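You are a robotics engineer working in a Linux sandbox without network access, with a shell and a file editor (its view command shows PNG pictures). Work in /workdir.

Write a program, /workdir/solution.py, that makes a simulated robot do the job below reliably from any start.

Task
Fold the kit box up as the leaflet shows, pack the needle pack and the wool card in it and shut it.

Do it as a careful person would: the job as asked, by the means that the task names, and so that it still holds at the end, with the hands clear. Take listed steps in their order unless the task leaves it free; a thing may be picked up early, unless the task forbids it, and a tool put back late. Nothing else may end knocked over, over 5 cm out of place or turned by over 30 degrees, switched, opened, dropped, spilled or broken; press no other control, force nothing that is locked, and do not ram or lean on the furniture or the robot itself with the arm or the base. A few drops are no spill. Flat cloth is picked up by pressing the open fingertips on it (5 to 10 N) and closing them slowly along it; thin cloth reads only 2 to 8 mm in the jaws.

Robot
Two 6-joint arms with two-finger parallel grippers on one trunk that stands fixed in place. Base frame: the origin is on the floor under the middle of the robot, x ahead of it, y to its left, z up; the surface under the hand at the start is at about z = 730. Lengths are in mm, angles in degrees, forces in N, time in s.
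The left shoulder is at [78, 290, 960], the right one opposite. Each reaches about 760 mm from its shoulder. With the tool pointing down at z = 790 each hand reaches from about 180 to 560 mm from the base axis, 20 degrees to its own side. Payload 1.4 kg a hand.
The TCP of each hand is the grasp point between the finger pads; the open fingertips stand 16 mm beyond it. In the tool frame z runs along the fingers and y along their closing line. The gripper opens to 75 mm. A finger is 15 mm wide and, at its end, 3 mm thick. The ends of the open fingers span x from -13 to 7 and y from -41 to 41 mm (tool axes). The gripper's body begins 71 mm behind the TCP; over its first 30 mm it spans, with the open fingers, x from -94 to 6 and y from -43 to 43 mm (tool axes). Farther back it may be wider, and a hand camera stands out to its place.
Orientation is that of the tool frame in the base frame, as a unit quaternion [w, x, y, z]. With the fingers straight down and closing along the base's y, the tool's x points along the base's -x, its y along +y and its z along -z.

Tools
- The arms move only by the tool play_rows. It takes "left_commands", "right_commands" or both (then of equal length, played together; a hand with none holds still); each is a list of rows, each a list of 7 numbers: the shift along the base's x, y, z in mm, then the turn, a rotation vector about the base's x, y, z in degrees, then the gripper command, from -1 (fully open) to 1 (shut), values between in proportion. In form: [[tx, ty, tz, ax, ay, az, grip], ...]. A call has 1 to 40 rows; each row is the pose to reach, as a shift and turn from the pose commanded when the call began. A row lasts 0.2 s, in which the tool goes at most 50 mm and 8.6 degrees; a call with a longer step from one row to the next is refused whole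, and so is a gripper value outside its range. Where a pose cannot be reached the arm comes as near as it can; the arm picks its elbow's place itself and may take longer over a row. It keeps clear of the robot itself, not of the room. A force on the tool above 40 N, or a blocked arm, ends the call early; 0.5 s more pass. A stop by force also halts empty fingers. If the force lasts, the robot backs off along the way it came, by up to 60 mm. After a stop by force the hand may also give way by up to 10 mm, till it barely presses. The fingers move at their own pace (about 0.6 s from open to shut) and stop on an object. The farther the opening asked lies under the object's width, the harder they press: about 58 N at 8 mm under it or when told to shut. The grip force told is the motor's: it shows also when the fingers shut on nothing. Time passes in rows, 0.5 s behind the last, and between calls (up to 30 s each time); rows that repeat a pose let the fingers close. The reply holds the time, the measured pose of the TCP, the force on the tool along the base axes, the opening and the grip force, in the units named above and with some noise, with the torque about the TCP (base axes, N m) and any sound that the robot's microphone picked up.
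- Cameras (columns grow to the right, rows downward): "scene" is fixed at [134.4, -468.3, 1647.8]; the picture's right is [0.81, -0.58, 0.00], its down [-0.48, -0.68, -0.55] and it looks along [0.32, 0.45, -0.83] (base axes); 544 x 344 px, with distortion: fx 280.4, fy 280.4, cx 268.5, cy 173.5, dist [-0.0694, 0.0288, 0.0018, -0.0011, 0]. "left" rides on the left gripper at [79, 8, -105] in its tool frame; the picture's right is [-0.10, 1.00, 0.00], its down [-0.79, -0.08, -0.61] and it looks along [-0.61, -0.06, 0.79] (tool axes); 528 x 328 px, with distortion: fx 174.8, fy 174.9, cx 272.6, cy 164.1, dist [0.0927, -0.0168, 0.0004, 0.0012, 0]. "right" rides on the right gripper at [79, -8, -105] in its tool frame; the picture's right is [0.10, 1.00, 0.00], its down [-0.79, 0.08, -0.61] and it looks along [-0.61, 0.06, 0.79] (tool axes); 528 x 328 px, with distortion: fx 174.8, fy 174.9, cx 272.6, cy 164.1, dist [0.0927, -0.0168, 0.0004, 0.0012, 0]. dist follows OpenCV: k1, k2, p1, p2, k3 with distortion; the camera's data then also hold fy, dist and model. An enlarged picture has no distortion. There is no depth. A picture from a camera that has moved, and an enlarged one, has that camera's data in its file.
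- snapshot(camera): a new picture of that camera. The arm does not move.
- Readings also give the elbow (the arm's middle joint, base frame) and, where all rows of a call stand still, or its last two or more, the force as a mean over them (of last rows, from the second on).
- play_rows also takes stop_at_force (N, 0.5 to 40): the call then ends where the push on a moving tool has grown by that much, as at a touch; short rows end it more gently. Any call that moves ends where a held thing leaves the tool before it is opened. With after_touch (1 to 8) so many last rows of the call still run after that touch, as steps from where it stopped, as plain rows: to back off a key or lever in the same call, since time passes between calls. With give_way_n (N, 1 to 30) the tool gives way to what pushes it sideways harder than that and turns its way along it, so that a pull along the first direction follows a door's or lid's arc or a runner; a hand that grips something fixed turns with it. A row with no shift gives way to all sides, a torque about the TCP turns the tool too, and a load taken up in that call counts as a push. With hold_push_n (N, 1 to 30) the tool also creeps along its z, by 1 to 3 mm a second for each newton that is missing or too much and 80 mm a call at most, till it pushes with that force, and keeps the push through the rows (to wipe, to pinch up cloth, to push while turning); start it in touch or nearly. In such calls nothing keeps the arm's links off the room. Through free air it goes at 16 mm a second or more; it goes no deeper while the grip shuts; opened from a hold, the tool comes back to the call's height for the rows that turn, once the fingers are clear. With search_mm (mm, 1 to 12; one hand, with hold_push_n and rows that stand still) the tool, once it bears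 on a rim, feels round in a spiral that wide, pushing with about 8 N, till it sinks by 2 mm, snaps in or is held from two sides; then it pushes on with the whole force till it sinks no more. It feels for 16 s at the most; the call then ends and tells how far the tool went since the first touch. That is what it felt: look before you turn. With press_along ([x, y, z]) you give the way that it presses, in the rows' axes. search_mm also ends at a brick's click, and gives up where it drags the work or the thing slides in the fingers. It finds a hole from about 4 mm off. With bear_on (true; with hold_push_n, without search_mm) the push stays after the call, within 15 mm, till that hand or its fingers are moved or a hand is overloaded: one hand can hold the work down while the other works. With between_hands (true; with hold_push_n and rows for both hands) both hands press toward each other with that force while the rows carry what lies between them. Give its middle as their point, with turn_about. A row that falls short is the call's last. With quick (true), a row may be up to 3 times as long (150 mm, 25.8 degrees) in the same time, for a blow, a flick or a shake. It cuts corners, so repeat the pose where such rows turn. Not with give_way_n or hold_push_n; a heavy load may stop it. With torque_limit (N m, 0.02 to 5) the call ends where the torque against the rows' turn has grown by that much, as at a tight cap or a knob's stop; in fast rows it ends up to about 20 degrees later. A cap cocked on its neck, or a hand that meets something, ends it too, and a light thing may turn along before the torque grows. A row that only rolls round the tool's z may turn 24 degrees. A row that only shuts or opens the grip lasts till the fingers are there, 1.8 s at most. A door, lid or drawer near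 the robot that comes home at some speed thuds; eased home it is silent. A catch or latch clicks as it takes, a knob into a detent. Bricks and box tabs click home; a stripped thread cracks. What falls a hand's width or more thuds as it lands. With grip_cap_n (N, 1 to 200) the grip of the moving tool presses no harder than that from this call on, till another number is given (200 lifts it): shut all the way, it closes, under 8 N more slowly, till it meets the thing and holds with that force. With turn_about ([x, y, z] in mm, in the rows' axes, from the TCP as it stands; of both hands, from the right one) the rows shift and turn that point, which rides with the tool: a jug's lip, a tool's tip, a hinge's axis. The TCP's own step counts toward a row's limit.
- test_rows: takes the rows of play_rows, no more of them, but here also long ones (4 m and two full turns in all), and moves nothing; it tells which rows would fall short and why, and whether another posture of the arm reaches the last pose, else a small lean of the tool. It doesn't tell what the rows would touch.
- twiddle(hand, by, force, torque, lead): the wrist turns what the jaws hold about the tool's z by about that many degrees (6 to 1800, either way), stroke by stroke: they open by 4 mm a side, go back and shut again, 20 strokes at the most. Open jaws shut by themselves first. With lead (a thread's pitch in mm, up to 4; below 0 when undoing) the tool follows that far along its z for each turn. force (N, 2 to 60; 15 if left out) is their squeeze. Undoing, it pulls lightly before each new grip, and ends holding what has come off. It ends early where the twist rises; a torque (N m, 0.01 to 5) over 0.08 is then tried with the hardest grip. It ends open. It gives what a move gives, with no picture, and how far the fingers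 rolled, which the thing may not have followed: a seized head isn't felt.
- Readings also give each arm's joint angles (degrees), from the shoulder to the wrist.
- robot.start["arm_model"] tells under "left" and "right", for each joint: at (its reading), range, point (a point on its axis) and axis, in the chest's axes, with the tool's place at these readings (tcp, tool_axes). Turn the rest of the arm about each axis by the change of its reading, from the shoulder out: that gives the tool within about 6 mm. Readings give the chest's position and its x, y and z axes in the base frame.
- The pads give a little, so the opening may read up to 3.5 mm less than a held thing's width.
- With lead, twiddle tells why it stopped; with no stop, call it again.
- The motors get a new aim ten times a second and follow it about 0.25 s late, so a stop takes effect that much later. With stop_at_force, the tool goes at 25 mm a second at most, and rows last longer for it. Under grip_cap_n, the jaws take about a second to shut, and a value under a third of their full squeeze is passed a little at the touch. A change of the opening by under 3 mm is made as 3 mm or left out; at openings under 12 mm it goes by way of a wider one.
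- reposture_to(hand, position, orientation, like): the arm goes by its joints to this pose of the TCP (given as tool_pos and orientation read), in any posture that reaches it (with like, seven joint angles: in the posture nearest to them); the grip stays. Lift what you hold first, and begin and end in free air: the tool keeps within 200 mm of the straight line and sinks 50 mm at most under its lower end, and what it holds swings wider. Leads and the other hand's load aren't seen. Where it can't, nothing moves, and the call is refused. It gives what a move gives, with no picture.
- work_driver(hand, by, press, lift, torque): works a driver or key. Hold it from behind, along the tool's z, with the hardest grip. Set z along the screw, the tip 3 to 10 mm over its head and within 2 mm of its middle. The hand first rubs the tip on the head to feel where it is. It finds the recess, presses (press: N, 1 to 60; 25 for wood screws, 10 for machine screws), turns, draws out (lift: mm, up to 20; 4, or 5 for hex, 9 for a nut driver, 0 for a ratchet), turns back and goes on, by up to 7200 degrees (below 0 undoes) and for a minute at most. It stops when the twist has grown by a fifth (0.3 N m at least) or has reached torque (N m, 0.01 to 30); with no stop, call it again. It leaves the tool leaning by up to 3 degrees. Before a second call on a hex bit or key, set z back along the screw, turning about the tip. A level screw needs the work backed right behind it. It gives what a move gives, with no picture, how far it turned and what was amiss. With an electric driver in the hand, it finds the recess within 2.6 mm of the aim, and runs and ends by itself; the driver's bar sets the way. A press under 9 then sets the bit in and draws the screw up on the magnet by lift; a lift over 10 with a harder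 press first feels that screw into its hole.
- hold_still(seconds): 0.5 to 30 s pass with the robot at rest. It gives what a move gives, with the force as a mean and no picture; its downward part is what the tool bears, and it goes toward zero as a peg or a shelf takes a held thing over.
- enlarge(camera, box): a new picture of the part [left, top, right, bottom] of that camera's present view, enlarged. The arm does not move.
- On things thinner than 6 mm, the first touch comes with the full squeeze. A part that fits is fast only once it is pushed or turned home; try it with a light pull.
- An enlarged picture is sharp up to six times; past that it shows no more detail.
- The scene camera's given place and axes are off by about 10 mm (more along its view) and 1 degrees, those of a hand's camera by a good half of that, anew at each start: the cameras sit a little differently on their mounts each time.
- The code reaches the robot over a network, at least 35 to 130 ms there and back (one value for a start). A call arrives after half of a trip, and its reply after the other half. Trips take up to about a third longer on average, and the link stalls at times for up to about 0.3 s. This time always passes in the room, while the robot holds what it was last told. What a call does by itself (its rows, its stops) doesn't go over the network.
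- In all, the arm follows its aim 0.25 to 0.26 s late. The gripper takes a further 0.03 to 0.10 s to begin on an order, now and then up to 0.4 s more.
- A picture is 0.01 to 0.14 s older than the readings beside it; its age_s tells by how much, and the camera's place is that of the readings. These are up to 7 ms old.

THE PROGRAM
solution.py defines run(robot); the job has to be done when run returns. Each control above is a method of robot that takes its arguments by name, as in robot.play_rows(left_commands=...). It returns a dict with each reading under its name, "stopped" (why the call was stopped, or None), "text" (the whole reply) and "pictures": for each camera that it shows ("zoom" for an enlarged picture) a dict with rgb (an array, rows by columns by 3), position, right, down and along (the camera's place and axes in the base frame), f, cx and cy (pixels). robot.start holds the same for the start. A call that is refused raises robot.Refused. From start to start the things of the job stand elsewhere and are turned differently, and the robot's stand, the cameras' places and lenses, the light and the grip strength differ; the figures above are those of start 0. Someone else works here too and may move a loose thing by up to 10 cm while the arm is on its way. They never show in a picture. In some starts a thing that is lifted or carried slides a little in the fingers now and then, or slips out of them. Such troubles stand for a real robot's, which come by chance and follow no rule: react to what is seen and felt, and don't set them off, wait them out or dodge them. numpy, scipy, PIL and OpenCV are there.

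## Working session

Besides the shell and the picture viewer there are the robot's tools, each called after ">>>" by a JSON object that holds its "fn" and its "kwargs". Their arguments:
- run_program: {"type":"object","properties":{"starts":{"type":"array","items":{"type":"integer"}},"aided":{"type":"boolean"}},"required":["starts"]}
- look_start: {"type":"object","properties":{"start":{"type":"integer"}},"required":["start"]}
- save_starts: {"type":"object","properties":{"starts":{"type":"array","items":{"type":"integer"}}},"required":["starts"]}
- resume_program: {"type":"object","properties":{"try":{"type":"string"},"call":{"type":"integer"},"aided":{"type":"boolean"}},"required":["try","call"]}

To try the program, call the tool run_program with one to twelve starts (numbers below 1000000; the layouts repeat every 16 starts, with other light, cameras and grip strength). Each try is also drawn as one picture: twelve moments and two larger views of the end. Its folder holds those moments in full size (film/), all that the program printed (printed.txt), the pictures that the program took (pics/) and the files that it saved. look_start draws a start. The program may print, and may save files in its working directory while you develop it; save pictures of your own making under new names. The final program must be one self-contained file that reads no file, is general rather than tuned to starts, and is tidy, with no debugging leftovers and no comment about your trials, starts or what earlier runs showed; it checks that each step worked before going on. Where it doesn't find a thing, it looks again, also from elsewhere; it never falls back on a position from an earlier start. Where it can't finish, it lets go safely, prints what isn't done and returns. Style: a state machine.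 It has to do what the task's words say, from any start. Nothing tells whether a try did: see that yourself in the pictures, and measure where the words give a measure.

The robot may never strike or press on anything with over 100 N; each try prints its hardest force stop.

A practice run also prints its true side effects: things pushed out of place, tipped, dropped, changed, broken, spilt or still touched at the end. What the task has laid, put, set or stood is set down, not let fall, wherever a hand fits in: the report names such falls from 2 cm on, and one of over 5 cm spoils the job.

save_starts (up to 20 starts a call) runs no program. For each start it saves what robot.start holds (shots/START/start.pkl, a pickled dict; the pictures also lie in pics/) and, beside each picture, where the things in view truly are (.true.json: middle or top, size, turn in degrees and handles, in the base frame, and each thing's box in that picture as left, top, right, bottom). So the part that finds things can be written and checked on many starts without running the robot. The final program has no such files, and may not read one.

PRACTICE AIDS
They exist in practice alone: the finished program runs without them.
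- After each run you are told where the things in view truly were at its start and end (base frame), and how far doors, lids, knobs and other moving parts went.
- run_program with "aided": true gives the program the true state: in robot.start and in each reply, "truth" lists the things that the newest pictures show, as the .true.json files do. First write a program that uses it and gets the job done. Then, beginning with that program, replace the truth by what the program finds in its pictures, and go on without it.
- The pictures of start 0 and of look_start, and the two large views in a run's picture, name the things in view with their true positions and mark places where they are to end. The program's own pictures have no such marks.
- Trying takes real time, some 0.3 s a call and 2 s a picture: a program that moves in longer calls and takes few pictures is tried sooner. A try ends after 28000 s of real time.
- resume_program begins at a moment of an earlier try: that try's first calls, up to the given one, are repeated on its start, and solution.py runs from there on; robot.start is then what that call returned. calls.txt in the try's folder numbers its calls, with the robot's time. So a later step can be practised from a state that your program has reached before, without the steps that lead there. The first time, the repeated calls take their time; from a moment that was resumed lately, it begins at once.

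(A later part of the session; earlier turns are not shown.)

```bash
cd /workdir && ls && wc -l src/*.py && cat go.sh && cat src/dev.py
```

```text
__pycache__
cal.pkl
cal2.pkl
cl.sh
dev
ed.py
geo.py
go.sh
last.sh
lg.sh
lk.sh
log.txt
mk.sh
mock.py
mont.py
old
pics
rs.sh
runs
shots
sm.py
solution.py
src
src_v1
start0
t.py
t10.py
t11.py
t12.py
t13.py
t14.py
t15.py
t16.py
t2.py
t20.py
t21.py
t22.py
t23.py
t24.py
t25.py
t26.py
t27.py
t28.py
t29.py
t3.py
t30.py
t31.py
t32.py
t33.py
t4.py
t5.py
t6.py
t7.py
t8.py
t9.py
v
   193 src/a_geom.py
   233 src/b_arm.py
   180 src/c_box.py
   343 src/d_see.py
   116 src/dev.py
   181 src/e_move.py
   482 src/f_fold.py
   417 src/g_job.py
  2145 total
#!/bin/bash
# go.sh [extra python line]: build the dev program
cd /workdir; cat src/[a-g]_*.py src/dev.py > solution.py; echo "$1" >> solution.py; python3 -m py_compile solution.py


# ================================================================ DEV ONLY
import pickle,os,glob,time as _time,traceback,sys as _sys
from PIL import Image
np.set_printoptions(precision=1,suppress=True,linewidth=220)
MOCK=os.getcwd().startswith('/tmp/mk')
_LOG=open('log.txt','w');_V=open('calls_log.txt','w')
def log(*a): print(*a,file=_LOG,flush=True);print(*a,file=_V,flush=True)
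def vlog(*a): print(*a,file=_V,flush=True)
def things(r):
    t=r.get('truth') or [];t=t['things'] if isinstance(t,dict) else t
    return {x['name']:x for x in t}
def ab(n): return ''.join(w[0] for w in n.split())
TRUTH={}
def tstr(names=None):
    k=TRUTH.get('kit box')
    if not k: return ''
    return f"{[int(x) for x in k['centre'][:2]]} {k.get('yaw')} t{k.get('tilt')} "+' '.join(ab(n[8:])+'='+str(round(x['now'])) for n,x in sorted(TRUTH.items()) if 'now' in x and abs(x['now'])>2.5 and (names is None or n[8:] in names))
_take=Body.take
def take(s,r):
    s.calls=getattr(s,'calls',0)+1;s.now=r.get('time_s');s.last=r
    TRUTH.update(things(r))
    odd=[l for l in r['text'].split('\n') if l and not l.startswith(('time_s','left_','right_','chest ','left joints allow','right joints allow','taken','stops so far','stopped','picture'))]
    out=_take(s,r)
    st=[f for f in traceback.extract_stack() if f.name not in('take','play','move','move_both','<listcomp>','w','grip','wait','work')];where='/'.join(f.name for f in st[-2:])+':'+str(st[-1].lineno)
    if (odd or r.get('stopped')) : (vlog if 'left the tool' in str(r.get('stopped')) else log)('  NOTE',where,(r.get('stopped') or '')[11:(160 if 'limit' in str(r.get('stopped')) else 70)],*[o[:110] for o in odd])
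    if s.box and not MOCK:
        B=turn(Z*s.box.yaw);h=[h for h in HANDS if np.linalg.norm(s.arms[h].place()[:2]-(s.box.x,s.box.y))<380 and s.arms[h].place()[2]<920]
        vlog(f'   #{s.calls}',where,*[f"{x[0]}{(s.arms[x].place(s.arms[x].aim.point)-s.box.place(0,0))@B} m{s.arms[x].miss()[0]@B} w{s.arms[x].width:.0f} F{np.linalg.norm(r[x+'_force']):.0f} L{np.linalg.norm(getattr(s.arms[x],'goal',s.arms[x].command)[0]-s.arms[x].reading[0]):.0f}" for x in h],'|',tstr(STATES[s.state or 'shut'][2]+['back wall' if s.state=='lid_creases' else 'wall top']))
    return out
Body.take=take
_picture=Mover.picture
class Spy:
    def __init__(s,r): s.r=r
    def __getattr__(s,n): return getattr(s.r,n)
    def snapshot(s,**k):
        s.shot=s.r.snapshot(**k);TRUTH.update(things(s.shot));return s.shot
def picture(s,hand,*a):
    v=_picture(s,hand,*a);s.calls+=1
    if not MOCK: pickle.dump({'pic':s.robot.shot['pictures'][hand],'truth':dict(TRUTH),'hand':hand,'box':s.box and (s.box.x,s.box.y,s.box.yaw,s.box.angles),'other':s.balls(other(hand)),'edge':s.table_edge,'arms':{h:dict(vars(a),aim=None) for h,a in s.arms.items()}},open(f'p{s.calls:04d}.pkl','wb'))
    return v
Mover.picture=picture
def wrap(cls,name,after):
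    f=getattr(cls,name)
    def w(s,*a,**k):
        c=getattr(s,'calls',0);r=f(s,*a,**k);after(s,r,c,*a,**k);return r
    setattr(cls,name,w)
wrap(Arm,'order',lambda s,r,c,a:setattr(s,'goal',r))
def after_look(s,r,c,hand,folded=(),touched=(),guesses=()):
    b=s.box;k=TRUTH.get('kit box');T=lambda n:TRUTH.get('kit box '+n,{}).get('now',np.nan)
    e=f"err{vec(b.x-k['centre'][0],b.y-k['centre'][1],wrapped(b.yaw-k['yaw']))}" if k and not MOCK else ''
    log(f'  see {hand[0]} ({b.x:.0f},{b.y:.0f},{b.yaw:.0f})',e,*[f"{ab(n)}={b.angles[n]:.0f}"+(f"/{T(n):.0f}" if e else '') for n in(*folded,*touched)],f'q{FIT.share:.2f}/{FIT.count}/{len(FIT.views)}',*(['TIP',k and k['tilt']] if b.angles['tipped'] or k and k['tilt']>3 else []))
wrap(Mover,'look',after_look)
def keep_fit(s,*a,**k):
    global FIT
    if not('FIT' in globals() and FIT.views is s.views and FIT.n==len(s.views) and FIT.share>s.share): FIT=s;s.n=len(s.views)
wrap(Fit,'refine',keep_fit)
wrap(Folder,'plan_stroke',lambda s,r,c,name,*a:log(f"  stroke {ab(name)} {r[0][0]} cam{(r[1].side@(s.box.back+s.box.away)):+.0f} tilt{r[1].tilt} roll{r[1].roll:.0f} d{r[1].foot:.0f} peak{r[1].peak:.0f} N{min(-s.arms[r[0]].bearable(x)[2] for x in r[1].way):.0f} room{s.arms[r[0]].room(r[1].way):.0f}"))
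wrap(Folder,'slide',lambda s,r,c,g:log(f'  slide to ({g.x:.0f},{g.y:.0f},{g.yaw:.0f})'))
for _n in('sweep_side','fold_ear','pull_front','bend_wall_top','lock_front','raise_lid','lead','shut_lid'): wrap(Folder,_n,lambda s,r,c,*a,_n=_n:log(' ',_n,f'#{c}-{s.calls}'))
if MOCK: wrap(Folder,'press_wall_top',lambda s,*a:setattr(s,'clicks',2))
def after_locate(s,r,c,name,hints):
    t=TRUTH.get(name);log('  found',name,r.place[:2],round(r.heading),t and vec(*(r.place[:2]-t['centre'][:2]),(r.heading-t['yaw']+90)%180-90),f'calls {s.calls-c}')
wrap(Job,'locate',after_locate)
wrap(Job,'plan_shove',lambda s,r,c,name,l:log('  shove',name,r and (r[0],r[2])))
wrap(Job,'plan_transfer',lambda s,r,c,name,p:log('  transfer',name,r[0],r[1].R[:,2]*10))
wrap(Job,'lies_inside',lambda s,r,c,name:log('  inside',name,r,TRUTH.get(name)and(TRUTH[name]['centre'],TRUTH[name]['yaw'],TRUTH[name]['tilt'])))
_solve=Calibration.solve
def solve(s):
    m=_solve(s)
    if len(s.apexes)==2: log('  calib',len(m),m)
    return m
Calibration.solve=solve
wrap(Job,'calibrate',lambda s,r,c:log('  edge',s.table_edge,'far',round(s.far_limit),r,vec(s.box.x,s.box.y,s.box.yaw),tstr()))
def plain(o):
    if isinstance(o,(Aim,Arm,Box,View)): return ('OBJ',type(o).__name__,{k:plain(v) for k,v in vars(o).items() if k not in('frames','rim','cloud','standing','airspace','rgb','light','tint','things','table','card')})
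    if isinstance(o,Patch): return ('PATCH',tuple(o))
    if type(o) is dict: return {k:plain(v) for k,v in o.items()}
    return o
def unplain(o):
    if type(o) is tuple and len(o) and isinstance(o[0],str):
        if o[0]=='PATCH': return Patch(*o[1])
        x=globals()[o[1]].__new__(globals()[o[1]]);vars(x).update(unplain(o[2]));return x
    if type(o) is dict: return {k:unplain(v) for k,v in o.items()}
    return o
class Stop(BaseException): pass
STOP_AT=None;MAXV={};CHANGE=lambda s:None
def state_hook(name):
    f=getattr(Job,name)
    def w(s):
        if s.visits[name]==1: log(f'== {name} #{getattr(s,"calls",0)} t={getattr(s,"now",0)} real={_time.time()-T0:.0f}',tstr())
        if name not in('find_blank','calibrate','find_things','make_room') and not MOCK:
            pickle.dump((plain({k:v for k,v in vars(s).items() if k not in('robot','calibration','survey','last')}),dict(TRUTH)),open(f'st_{s.now:.1f}.pkl','wb'));vlog('STATE',name,s.calls,s.now)
        if name==STOP_AT or s.visits[name]>MAXV.get(name,99): raise Stop
        try: return f(s)
        except Exception as e:
            log('  TROUBLE',repr(e),[f'{x.name}:{x.lineno}' for x in traceback.extract_tb(e.__traceback__)][1:]);raise
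    setattr(Job,name,w)
for _n in STATES: state_hook(_n)
T0=_time.time()
def run(robot):
    global JOB
    JOB=job=Job(Spy(robot));TRUTH.update(things(robot.start));t=robot.start['time_s']
    if t>0:
        for f in sorted([f for f in glob.glob('/workdir/runs/*/st_*.pkl') if abs(float(f.split('st_')[-1][:-4])-t)<1.5],key=lambda f:(round(abs(float(f.split('st_')[-1][:-4])-t),1),f)):
            d,T=pickle.load(open(f,'rb'));d=unplain(d)
            if max(np.linalg.norm(d['arms'][h].reading[0]-robot.start[h+'_tool_pos']) for h in HANDS)<2: break
        else: raise RuntimeError(f'no state for {t}')
        vars(job).update(d);job.box.angles.setdefault('tipped',0.);TRUTH.update(T);job.visits.clear();log('resumed',f)
        for h in HANDS: job.framing[h].arm=job.arms[h];vars(job.arms[h]).setdefault('unsure',False)
        try: CHANGE(job)
        except SystemExit: return
    try: job.run()
    except Stop: pass
    log('END',job.state,f'#{job.calls} t={job.now} real={_time.time()-T0:.0f}',tstr(),*[(TRUTH[n]['centre'],TRUTH[n]['yaw']) for n in THINGS if n in TRUTH and not MOCK])
```

```bash
cd /workdir && cat src/a_geom.py src/b_arm.py
```

```text
"""Fold the kit box, pack the needle pack and the wool card in it, and shut it.

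The hand cameras are first calibrated on the flat blank. From then on a hinged model of the box is laid into their
pictures after every fold, and a state machine picks the next step from the measured crease angles. The joints are
soft, so forces are exerted by commanding the arm beyond its aim by what the joints give.
"""
import copy
import re
from collections import Counter, namedtuple
from functools import cached_property
from itertools import product

import cv2
import numpy as np
from scipy.linalg import block_diag
from scipy.ndimage import map_coordinates
from scipy.optimize import least_squares
from scipy.spatial.distance import cdist
from scipy.spatial.transform import Rotation

X, Y, Z = np.eye(3)
TABLE = 730.0
HANDS = ("left", "right")


class Trouble(Exception):
    """A step cannot be done or has not worked."""


# ---------------------------------------------------------------- geometry

def vec(*values):
    return np.array(values, float)


def unit(v):
    return np.asarray(v, float) / np.linalg.norm(v)


def turn(rotvec):
    """Rotation matrix of a rotation vector in degrees."""
    x, y, z = np.radians(rotvec)
    angle = np.sqrt(x * x + y * y + z * z)
    if angle < 1e-12:
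        return np.eye(3)
    k = np.array([[0, -z, y], [z, 0, -x], [-y, x, 0]]) / angle
    return np.eye(3) + np.sin(angle) * k + (1 - np.cos(angle)) * k @ k


def rotvec(R):
    return np.degrees(Rotation.from_matrix(R).as_rotvec())


def tool_axes(along, camera_side):
    """Tool orientation with the fingers along one direction and the camera's side toward another."""
    z = unit(along)
    x = unit(camera_side - z * (camera_side @ z))
    return np.column_stack([x, np.cross(z, x), z])


def cosd(angle):
    return np.cos(np.radians(angle))


def sind(angle):
    return np.sin(np.radians(angle))


def asind(value):
    return np.degrees(np.arcsin(np.clip(value, -1, 1)))


def heading(angle):
    return vec(np.cos(np.radians(angle)), np.sin(np.radians(angle)), 0)


def bearing(v):
    return np.degrees(np.arctan2(v[1], v[0]))


def wrapped(angle):
    return (angle + 180) % 360 - 180


# ---------------------------------------------------------------- arm kinematics

JOINT_RANGE = vec([-148, 173], [-88, 118], [2, 175], [-88, 88], [2, 178], [-118, 118])
UPPER_ARM, FOREARM, FOREARM_BEND, WRIST_LINK = 264.0, 252.24, 13.76, 73.5
WRIST_IN_TOOL = vec(-44, 0, -166.5)
STIFFNESS = vec(70, 68, 68, 9.6, 9.6, 9.6)          # N m per radian
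FRICTION_LAG = vec(0.15, 0.65, 0.55, 0.4, 0.38, 0.35)  # degrees
BASE_PLAY = 0.13                                   # degrees, in the first joint


def other(hand):
    return HANDS[1 - HANDS.index(hand)]


def arm_foot(hand):
    return vec(60, 300 if hand == "left" else -300, 960)


def joint_room(q):
    return min(np.min(q - JOINT_RANGE[:, 0]), np.min(JOINT_RANGE[:, 1] - q))


def forward(hand, q):
    """Tool pose and the points shoulder, elbow, first and second wrist joint."""
    sign = -1 if hand == "left" else 1
    out = heading(sign * q[0])

    def link(angle):
        return out * np.sin(np.radians(angle)) + Z * np.cos(np.radians(angle))

    pitch = q[1] + q[2] + q[3]
    shoulder = arm_foot(hand) + 20 * out
    elbow = shoulder + UPPER_ARM * link(q[1])
    wrist = elbow + FOREARM * link(q[1] + q[2] - FOREARM_BEND)
    centre = wrist + WRIST_LINK * link(pitch)
    axis = link(pitch - 90)
    R = np.column_stack([-axis, vec(-out[1], out[0], 0), link(pitch)])
    R = turn(axis * sign * (90 - q[4])) @ R @ turn(Z * sign * q[5])
    return centre - R @ WRIST_IN_TOOL, R, (shoulder, elbow, wrist, centre)


def inverse(hand, p, R):
    """Joint angles for a tool pose, and the room left to the nearest limit (degrees or mm)."""
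    sign = -1 if hand == "left" else 1
    centre = p + R @ WRIST_IN_TOOL - arm_foot(hand)
    swing = bearing(centre)
    out = heading(swing)

    def link(angle):
        return out * np.sin(np.radians(angle)) + Z * np.cos(np.radians(angle))

    z = R[:, 2]
    pitch = np.degrees(np.arctan2(z @ out, z[2])) % 360
    wrist = centre - WRIST_LINK * link(pitch) - 20 * out
    reach = np.linalg.norm(wrist)
    bend = np.arccos(np.clip((reach ** 2 - UPPER_ARM ** 2 - FOREARM ** 2) / (2 * UPPER_ARM * FOREARM), -1, 1))
    q2 = np.degrees(np.arctan2(wrist @ out, wrist[2])
                    - np.arctan2(FOREARM * np.sin(bend), UPPER_ARM + FOREARM * np.cos(bend)))
    q3 = np.degrees(bend) + FOREARM_BEND
    axis = link(pitch - 90)
    side = np.degrees(np.arctan2(np.cross(link(pitch), z) @ axis, link(pitch) @ z))
    roll = (turn(axis * side) @ np.column_stack([-axis, vec(-out[1], out[0], 0), link(pitch)])).T @ R
    q = vec(sign * swing, q2, q3, pitch - q2 - q3, 90 - sign * side,
            sign * np.degrees(np.arctan2(roll[1, 0], roll[0, 0])))
    return q, min(joint_room(q), UPPER_ARM + FOREARM - reach)


def give(hand, q, point, force):
    """How far the joints give (degrees) when a point of the tool exerts a force."""
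    sign = -1 if hand == "left" else 1
    p, R, (shoulder, elbow, wrist, centre) = forward(hand, q)
    level = heading(sign * q[0] + 90)
    axes = vec(sign * Z, level, level, level, sign * np.cross(level, unit(centre - wrist)), sign * R[:, 2])
    levers = p + R @ point - vec(arm_foot(hand), shoulder, elbow, wrist, centre, centre)
    return np.degrees((axes * np.cross(levers, force)).sum(1) / 1000 / STIFFNESS)


HAND_CAMERA = vec(79, 0, -105)
FINGER_BALLS = vec((0, 2, 10, 7), (-10, 4, -12, 16), (-14, 10, -48, 22), (-50, 10, -48, 22), (-72, 3, -60, 24))
PALM_BALLS = vec((-18, 25, -86, 30), (-18, -25, -86, 30), (-70, 25, -86, 32), (-70, -25, -86, 32),
                 (-44, 0, -125, 38), (*HAND_CAMERA, 25), (40, 0, -100, 12))


def cover(p, R, points, width):
    """Balls (x, y, z, radius) that cover a hand and, with the last five, its wrist and forearm."""
    finger = FINGER_BALLS + (0, width / 2, 0, 0)
    balls = np.vstack([finger, finger * (1, -1, 1, 1), PALM_BALLS])
    balls[:, :3] = p + balls[:, :3] @ R.T
    _, elbow, wrist, centre = points
    return np.vstack([balls, (*centre, 70), (*wrist, 68), *[(*(wrist + (elbow - wrist) * t), 50) for t in (0.3, 0.6, 1)]])


def bulk(hand, aim):
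    return cover(aim.tcp, aim.R, forward(hand, inverse(hand, aim.tcp, aim.R)[0])[2], aim.width)


def gap(one, two):
    return np.min(cdist(one[:, :3], two[:, :3]) - one[:, 3:] - two[:, 3])


def trunk_gap(hand, balls):
    """How far an arm keeps from the trunk's beam and from its own shoulder."""
    beam = np.hypot(np.maximum(balls[:, 0] - 165, 0), np.maximum(abs(balls[:, 2] - 815) - 27, 0))
    return min(np.min(beam - np.minimum(balls[:, 3], 48)), gap(balls[:-5], vec((*(arm_foot(hand) - 15 * Z), 68))))


def read_pose(reply, hand):
    w, x, y, z = reply[hand + "_orientation"]
    return vec(*reply[hand + "_tool_pos"]), Rotation.from_quat([x, y, z, w]).as_matrix()


# ---------------------------------------------------------------- motion

TIP = vec(0, 0, 16)
OPEN = 75.0
LAG_ALLOWED, LAG_PER_NEWTON = 44.0, 4.0


class Aim:
    """A true pose for one point of the tool, an opening, and a force to exert with that point."""

    def __init__(self, place, R, width=None, point=TIP, force=(0, 0, 0)):
        self.place, self.R, self.width = np.asarray(place, float), R, width
        self.point, self.force = np.asarray(point, float), np.asarray(force, float)

    @property
    def tcp(self):
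        return self.place - self.R @ self.point

    def but(self, shift=(0, 0, 0), **changes):
        new = Aim(**{**vars(self), **changes})
        new.place = new.place + shift
        return new

    def about(self, point):
        return self.but(place=self.tcp + self.R @ point, point=point)

    def steps_to(self, goal, stride, swing):
        start = self.about(goal.point)
        rotation = rotvec(goal.R @ start.R.T)
        count = int(np.ceil(max(np.linalg.norm(goal.place - start.place) / stride, np.linalg.norm(rotation) / swing,
                                np.linalg.norm(goal.force - start.force) / 5, 1e-6)))
        width = start.width if goal.width is None else goal.width
        return [Aim(start.place + (goal.place - start.place) * t, turn(rotation * t) @ start.R, width, goal.point,
                    start.force + (goal.force - start.force) * t) for t in np.arange(1, count + 1) / count]


class Arm:
    """One arm: how its readings relate to the truth, and what it was last told."""

    def __init__(self, hand, reply):
        self.hand = hand
        self.errors = np.zeros(18)   # joint zeros, the foot's shift and turn, the camera's shift and turn
        self.command = read_pose(reply, hand)
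        self.q = inverse(hand, *self.command)[0]
        self.play = 0.0
        self.drift = np.zeros(6)
        self.trim = np.zeros(6)
        self.unsure = False          # after a stop, the commanded pose is known only roughly
        self.read(reply)
        self.aim = Aim(*self.pose(), self.width, np.zeros(3))

    def read(self, reply):
        self.reading = read_pose(reply, self.hand)
        q = inverse(self.hand, *self.reading)[0]
        self.play = np.clip(self.play + (q[0] - self.q[0]) / BASE_PLAY, -1, 1)
        self.q, self.width = q, float(reply[self.hand + "_width"])

    def true_pose(self, q, play, errors):
        p, R, _ = forward(self.hand, q + errors[:6] - BASE_PLAY * play * np.eye(6)[0])
        foot, tilt = arm_foot(self.hand), turn(errors[9:12])
        return foot + errors[6:9] + tilt @ (p - foot), tilt @ R

    def pose(self):
        return self.true_pose(self.q, self.play, self.errors)

    def place(self, point=TIP):
        p, R = self.pose()
        return p + R @ point

    def joints(self, aim):
        foot, tilt = arm_foot(self.hand), turn(self.errors[9:12])
        q, room = inverse(self.hand, foot + tilt.T @ (aim.tcp - foot - self.errors[6:9]), tilt.T @ aim.R)
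        q = q - self.errors[:6]
        return q, min(room, joint_room(q))

    def room(self, aims):
        """How far these aims are from the limits of the joints and from the trunk, also as commanded."""
        least = np.inf
        for aim in aims:
            q, room = self.joints(aim)
            if room < 0:
                return room
            if aim.force.any():
                q = q + give(self.hand, q, aim.point, self.bearable(aim))
            least = min(least, room, joint_room(q), trunk_gap(self.hand, cover(*forward(self.hand, q), aim.width)))
        return least

    def aim_at(self, q, width):
        return Aim(*self.true_pose(q, 0, self.errors), width, np.zeros(3)).about(TIP)

    def reachable(self, aim):
        """The aim, or one near it that is within the limits of the joints and off the trunk."""
        for _ in range(12):
            q, room = self.joints(aim)
            if room < 3:
                q[2] = max(q[2], FOREARM_BEND + 14)
                q = np.clip(q, JOINT_RANGE[:, 0] + 3, JOINT_RANGE[:, 1] - 3)
                aim = self.aim_at(q, aim.width)
            if trunk_gap(self.hand, cover(*forward(self.hand, q), aim.width)) > 16:
                break
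            aim = aim.but(8 * X + 5 * Z)
        return aim

    def bearable(self, aim):
        """As much of an aim's force as the arm exerts before its lag makes it count as blocked."""
        q = self.joints(aim)[0]
        beyond = forward(self.hand, q + give(self.hand, q, aim.point, aim.force))[0] - forward(self.hand, q)[0]
        excess = np.linalg.norm(beyond) - LAG_PER_NEWTON * np.linalg.norm(aim.force)
        return aim.force * LAG_ALLOWED / max(LAG_ALLOWED, excess)

    def rest(self):
        """Take the measured pose as the aim."""
        self.aim = Aim(*self.pose(), self.aim.width, np.zeros(3))
        self.trim[:] = self.drift[:] = 0

    def regain(self):
        """In free air, tell the commanded pose from the reading."""
        self.command, self.unsure = forward(self.hand, self.q + FRICTION_LAG * self.drift)[:2], False

    def path(self, aims, stride=30, swing=6):
        steps = [self.aim]
        for aim in aims:
            steps += steps[-1].steps_to(aim, stride, swing)
        return steps[1:]

    def order(self, aim):
        """The pose to command so that friction and the soft joints leave the tool at the aim."""
        q = self.joints(aim)[0]
        self.drift = np.clip(self.drift + (q - self.joints(self.aim)[0]) / 0.15, -1, 1)
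        self.aim = aim
        lead = FRICTION_LAG * self.drift + self.trim
        lead[0] += BASE_PLAY * self.drift[0]
        if aim.force.any():
            lead += give(self.hand, q, aim.point, self.bearable(aim))
        return forward(self.hand, q + lead)[:2]

    def miss(self):
        p, R = self.pose()
        return self.aim.place - p - R @ self.aim.point, rotvec(self.aim.R @ R.T)

    def correct(self):
        lag = self.joints(self.aim)[0] - self.q
        lag[0] += BASE_PLAY * self.play
        off = abs(lag) > vec(0.07, 0.08, 0.1, 0.2, 0.2, 0.3)
        self.drift[off] = np.sign(lag[off])
        self.trim[off] = np.clip(self.trim + lag, -2.5, 2.5)[off]


class Body:
    """Both arms, moved along true poses."""

    def __init__(self, robot):
        self.robot = robot
        self.arms = {hand: Arm(hand, robot.start) for hand in HANDS}
        self.carrying = []   # balls, in the tool frame, that cover what a hand carries
        self.clicks = 0

    def take(self, reply):
        self.clicks += sum(line.count("click") for line in reply["text"].splitlines() if line.startswith("heard"))
        for arm in self.arms.values():
            arm.read(reply)
        return reply

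    def move(self, hand, *aims, **options):
        self.move_both({hand: aims}, **options)

    def move_both(self, aims, stride=30, swing=6, **options):
        paths = {hand: self.arms[hand].path(way, stride, swing) for hand, way in aims.items()}
        for hand, path in paths.items():
            if min(self.arms[hand].joints(aim)[1] for aim in path) < -2:
                raise Trouble(f"the {hand} hand cannot reach a pose that it needs")
        count = max(map(len, paths.values()))
        for first in range(0, count, 20):
            self.play({hand: [path[min(i, len(path) - 1)] for i in range(first, min(first + 20, count))]
                       for hand, path in paths.items()}, options)

    def play(self, paths, options):
        """One call of rows. Card that slips from between the jaws is no reason to stop."""
        arms = [self.arms[hand] for hand in paths]
        poses, steps_done = [[arm.command for arm in arms]], []
        rows = {arm.hand + "_commands": [] for arm in arms}
        for index, aims in enumerate(zip(*paths.values())):
            goals = [arm.order(aim) for arm, aim in zip(arms, aims)]
            steps = [(p - p0, rotvec(R @ R0.T)) for (p0, R0), (p, R) in zip(poses[-1], goals)]
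            parts = 1 + int(max(max(np.linalg.norm(d) / 48, np.linalg.norm(r) / 8.4) for d, r in steps))
            for t in np.arange(1, parts + 1) / parts:
                steps_done.append(index)
                for arm, (p0, R0), (d, r) in zip(arms, poses[-1], steps):
                    row = [*(p0 + d * t - arm.command[0]), *rotvec(turn(r * t) @ R0 @ arm.command[1].T),
                           np.clip(1 - 2 * arm.aim.width / OPEN, -1, 1)]
                    rows[arm.hand + "_commands"].append([float(v) for v in row])
            poses.append(goals)
        reply = self.take(self.robot.play_rows(**rows, **options))
        stopped, short = reply["stopped"], re.findall(r"short by ([\d.]+) mm", reply["text"])
        for arm, goal in zip(arms, poses[-1]):
            arm.command = goal
            arm.unsure |= bool(short)
        if stopped:
            for arm in self.arms.values():
                arm.command, arm.unsure = arm.reading, True
            if "left the tool" in stopped and not self.carrying:
                row = re.search(r"row (\d+)", stopped)
                first = steps_done[min(int(row.group(1)), len(steps_done)) - 1] if row else -1
                rest = {hand: path[first:] for hand, path in paths.items()}
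                count = len(rest[arms[0].hand])
                return self.play({hand: rest.get(hand, [arm.aim] * count) for hand, arm in self.arms.items()
                                  if hand in rest or arm.aim.force.any()}, options)
            for arm in self.arms.values():
                arm.rest()
            raise Trouble("the robot stopped a move")
        if max(map(float, short), default=0) > 20:
            raise Trouble("a move fell short")

    def settle(self, *hands, within=1.0):
        """Work off what the tool trails its aim by, in free air."""
        for _ in range(4):
            late = [self.arms[hand] for hand in hands
                    if any(np.linalg.norm(m) > within * k for m, k in zip(self.arms[hand].miss(), (1, 0.8)))]
            if not late:
                return
            for arm in late:
                arm.correct()
            self.play({arm.hand: [arm.aim] for arm in late}, {})

    def grip(self, hand, width, cap=None):
        options = {} if cap is None else {"grip_cap_n": cap}
        self.move(hand, self.arms[hand].aim.but(width=width), **options)
        return self.arms[hand].width

    def wait(self, seconds):
        self.take(self.robot.hold_still(seconds=seconds))
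```

```bash
cd /workdir && cat src/c_box.py
```

```text
# ---------------------------------------------------------------- the box

CARD = 3.0


def mirrored(outline):
    return [(-u, v) for u, v in outline[::-1]]


_SIDE = [(86.5, -73.4), (137.5, -73.4), (137.5, 73.4), (86.5, 73.4)]
_FRONT_EAR = [(89.8, -132.3), (126, -132.3), (135.7, -113), (135.7, -73.4), (89.8, -73.4)]
_BACK_EAR = [(90, 73.4), (136, 73.4), (136, 111.3), (125.7, 131), (90, 131)]
_WING = [(82, 133.5), (83.3, 133.5), (91.3, 135.4), (99.5, 141), (107.6, 150.4), (116.6, 163.8), (125.3, 180.3),
         (125.6, 246.6), (82, 263.4)]
_INNER = [(30, -182), (32, -184.9), (63.5, -184.9), (65, -182), (80.5, -182), (83.8, -134.5)]

# name: parent, a point on the crease, the way out from the crease, outline; all on the flat blank,
# with u across it and v toward the lid
PANELS = {
    "floor": (None, (0, 76.5), (0, 1), [(-86.5, -76.5), (86.5, -76.5), (86.5, 76.5), (-86.5, 76.5)]),
    "left side": ("floor", (-86.5, 0), (-1, 0), mirrored(_SIDE)),
    "right side": ("floor", (86.5, 0), (1, 0), _SIDE),
    "left front ear": ("left side", (-113, -73.4), (0, -1), mirrored(_FRONT_EAR)),
    "right front ear": ("right side", (113, -73.4), (0, -1), _FRONT_EAR),
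    "left back ear": ("left side", (-113, 73.4), (0, 1), mirrored(_BACK_EAR)),
    "right back ear": ("right side", (113, 73.4), (0, 1), _BACK_EAR),
    "front wall": ("floor", (0, -76.5), (0, -1), [(-88.2, -127.5), (88.2, -127.5), (88.2, -76.5), (-88.2, -76.5)]),
    "wall top": ("front wall", (0, -127.5), (0, -1),
                 [(-84.2, -134.5), (84.2, -134.5), (84.2, -127.5), (-84.2, -127.5)]),
    "inner wall": ("wall top", (0, -134.5), (0, -1), _INNER + mirrored(_INNER)),
    "back wall": ("floor", (0, 76.5), (0, 1), [(-86.5, 76.5), (86.5, 76.5), (86.5, 127.5), (-86.5, 127.5)]),
    "lid": ("back wall", (0, 127.5), (0, 1), [(-83.3, 127.5), (83.3, 127.5), (83.3, 270.5), (-83.3, 270.5)]),
    "left lid wing": ("lid", (-82, 213), (-1, 0), mirrored(_WING)),
    "right lid wing": ("lid", (82, 213), (1, 0), _WING),
    "lid flap": ("lid", (0, 270.5), (0, 1), [(-77.4, 270.5), (77.4, 270.5), (66, 312.5), (-66, 312.5)]),
}
CREASES = list(PANELS)[1:]
FRONT = ["front wall", "wall top", "inner wall"]
LOCKED = dict.fromkeys(FRONT, 90)
SHUT = {"back wall": 88, "lid": 93, "lid flap": 86}
GAPING = {"back wall": 45, "lid": 40, "lid flap": 74}


def _rim():
    """Points round every panel: panel number, place, and the outward normal, on the flat blank."""
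    rows = []
    for index, (_, _, _, outline) in enumerate(PANELS.values()):
        corners = vec(*outline)
        sense = np.sign(cv2.contourArea(corners.astype("f4"), True))
        for a, b in zip(corners, np.roll(corners, -1, 0)):
            count, (du, dv) = int(np.linalg.norm(b - a) / 5) + 1, unit(b - a) * sense
            rows += [(index, *(a + (b - a) * i / count), 0, dv * (i > 0), -du * (i > 0), 0) for i in range(count)]
    rows = vec(*rows)
    return rows[:, 0].astype(int), rows[:, 1:4], rows[:, 4:]


def _faces():
    """Points across every panel: panel number and place on the flat blank."""
    rows = vec(*[(index, u, v, 0) for index, (_, _, _, outline) in enumerate(PANELS.values())
                 for u in range(-132, 133, 12) for v in range(-180, 313, 12)
                 if cv2.pointPolygonTest(np.float32(outline), (u, v), False) > 0])
    return rows[:, 0].astype(int), rows[:, 1:]


RIM_PANEL, RIM, RIM_NORMAL = _rim()
FACE_PANEL, FACE = _faces()


def springback(peak):
    """The angle at which a crease comes to rest after it was bent to a peak."""
    return max(0.0, 0.62 * (peak - 12))


class Crease:
    """A crease in space: a point on it, the way its flap would lie unfolded, and its parent's inner normal."""

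    def __init__(self, point, out, up, length, angle):
        self.point, self.out, self.up, self.length, self.angle = point, out, up, length, angle

    def radial(self, angle):
        return self.out * cosd(angle) + self.up * sind(angle)

    def normal(self, angle):
        return self.up * cosd(angle) - self.out * sind(angle)

    def at(self, angle, radius):
        return self.point + radius * self.radial(angle)

    def face(self, angle, radius):
        """A point on the outer face of the flap."""
        return self.at(angle, radius) - CARD / 2 * self.normal(angle)


class Box:
    """Where the blank lies and how far each crease is folded.

    Among the angles, "tipped" runs from 0, with the floor on the table, to 1, with the back wall and the lid on it.
    """

    def __init__(self, x, y, yaw, angles=None):
        self.x, self.y, self.yaw = x, y, yaw
        self.angles = dict(angles or dict.fromkeys([*CREASES, "tipped"], 0.0))

    def but(self, angles):
        return Box(self.x, self.y, self.yaw, {**self.angles, **angles})

    @property
    def back(self):
        return heading(self.yaw + 90)

    @property
    def away(self):
        return heading(self.yaw) * np.sign(cosd(self.yaw))

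    def pair(self, part):
        """The names of the two panels of a kind, the one farther from the robot first."""
        return [f"{side} {part}" for side in (("right", "left") if cosd(self.yaw) > 0 else ("left", "right"))]

    def toward(self, goal, share):
        return Box(self.x + (goal.x - self.x) * share, self.y + (goal.y - self.y) * share,
                   self.yaw + wrapped(goal.yaw - self.yaw) * share,
                   {name: angle + (goal.angles[name] - angle) * share for name, angle in self.angles.items()})

    def place(self, away, back, up=0.0):
        """A point counted from the floor's middle: away from the robot, toward the lid, and up from the table."""
        return vec(self.x, self.y, TABLE + up) + away * self.away + back * self.back

    @cached_property
    def frames(self):
        """For each panel the turn and shift that take flat blank points (u, v, 0) into the base frame."""
        frames = {None: (turn(Z * self.yaw), vec(self.x, self.y, TABLE + CARD / 2))}
        angles = {**self.angles, "floor": -self.angles["tipped"] * self.angles["back wall"]}
        for name, (parent, point, (du, dv), _) in PANELS.items():
            R, t = frames[parent]
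            fold, pivot = turn(vec(dv, -du, 0) * angles[name]), vec(*point, 0)
            frames[name] = R @ fold, t + R @ (pivot - fold @ pivot)
        return {name: frames[name] for name in PANELS}

    def placed(self, panels, points):
        R, t = (np.array(part)[panels] for part in zip(*self.frames.values()))
        return np.einsum("nij,nj->ni", R, points) + t

    @cached_property
    def rim(self):
        """The rim points in space, their outward normals, and the normals of their panels."""
        points = self.placed(RIM_PANEL, RIM)
        return points, self.placed(RIM_PANEL, RIM + RIM_NORMAL) - points, self.placed(RIM_PANEL, RIM + Z) - points

    @cached_property
    def cloud(self):
        """Points all over the card."""
        return np.vstack([self.rim[0], self.placed(FACE_PANEL, FACE)])

    @cached_property
    def airspace(self):
        """The points that a hand must pass over: a box that lies on its lid may rock back at a touch."""
        return np.vstack([self.cloud, self.but({"tipped": 0}).cloud]) if self.angles["tipped"] else self.cloud

    @cached_property
    def standing(self):
        """The points of the card that stand above the table."""
        return self.cloud[self.cloud[:, 2] > TABLE + 12]

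    def middle(self, name):
        return self.rim[0][RIM_PANEL == list(PANELS).index(name)].mean(0)

    def crease(self, name, shift=(0, 0, 0)):
        parent, point, out, outline = PANELS[name]
        R, t = self.frames[parent]
        length = 47.5 if name == "inner wall" else max((vec(*corner) - point) @ out for corner in outline)
        return Crease(t + R @ vec(*point, 0) + shift, R @ vec(*out, 0), R[:, 2], length, self.angles[name])

    def flap(self, name, shift=(0, 0, 0)):
        """A level crease, with its flap's angle counted from the table."""
        crease, out = self.crease(name, shift), turn(Z * self.yaw) @ vec(*PANELS[name][2], 0)
        radial = crease.radial(crease.angle)
        slope = (np.degrees(np.arctan2(radial[2], radial @ out)) + 30) % 360 - 30
        return Crease(crease.point, out, Z, crease.length, slope)
```

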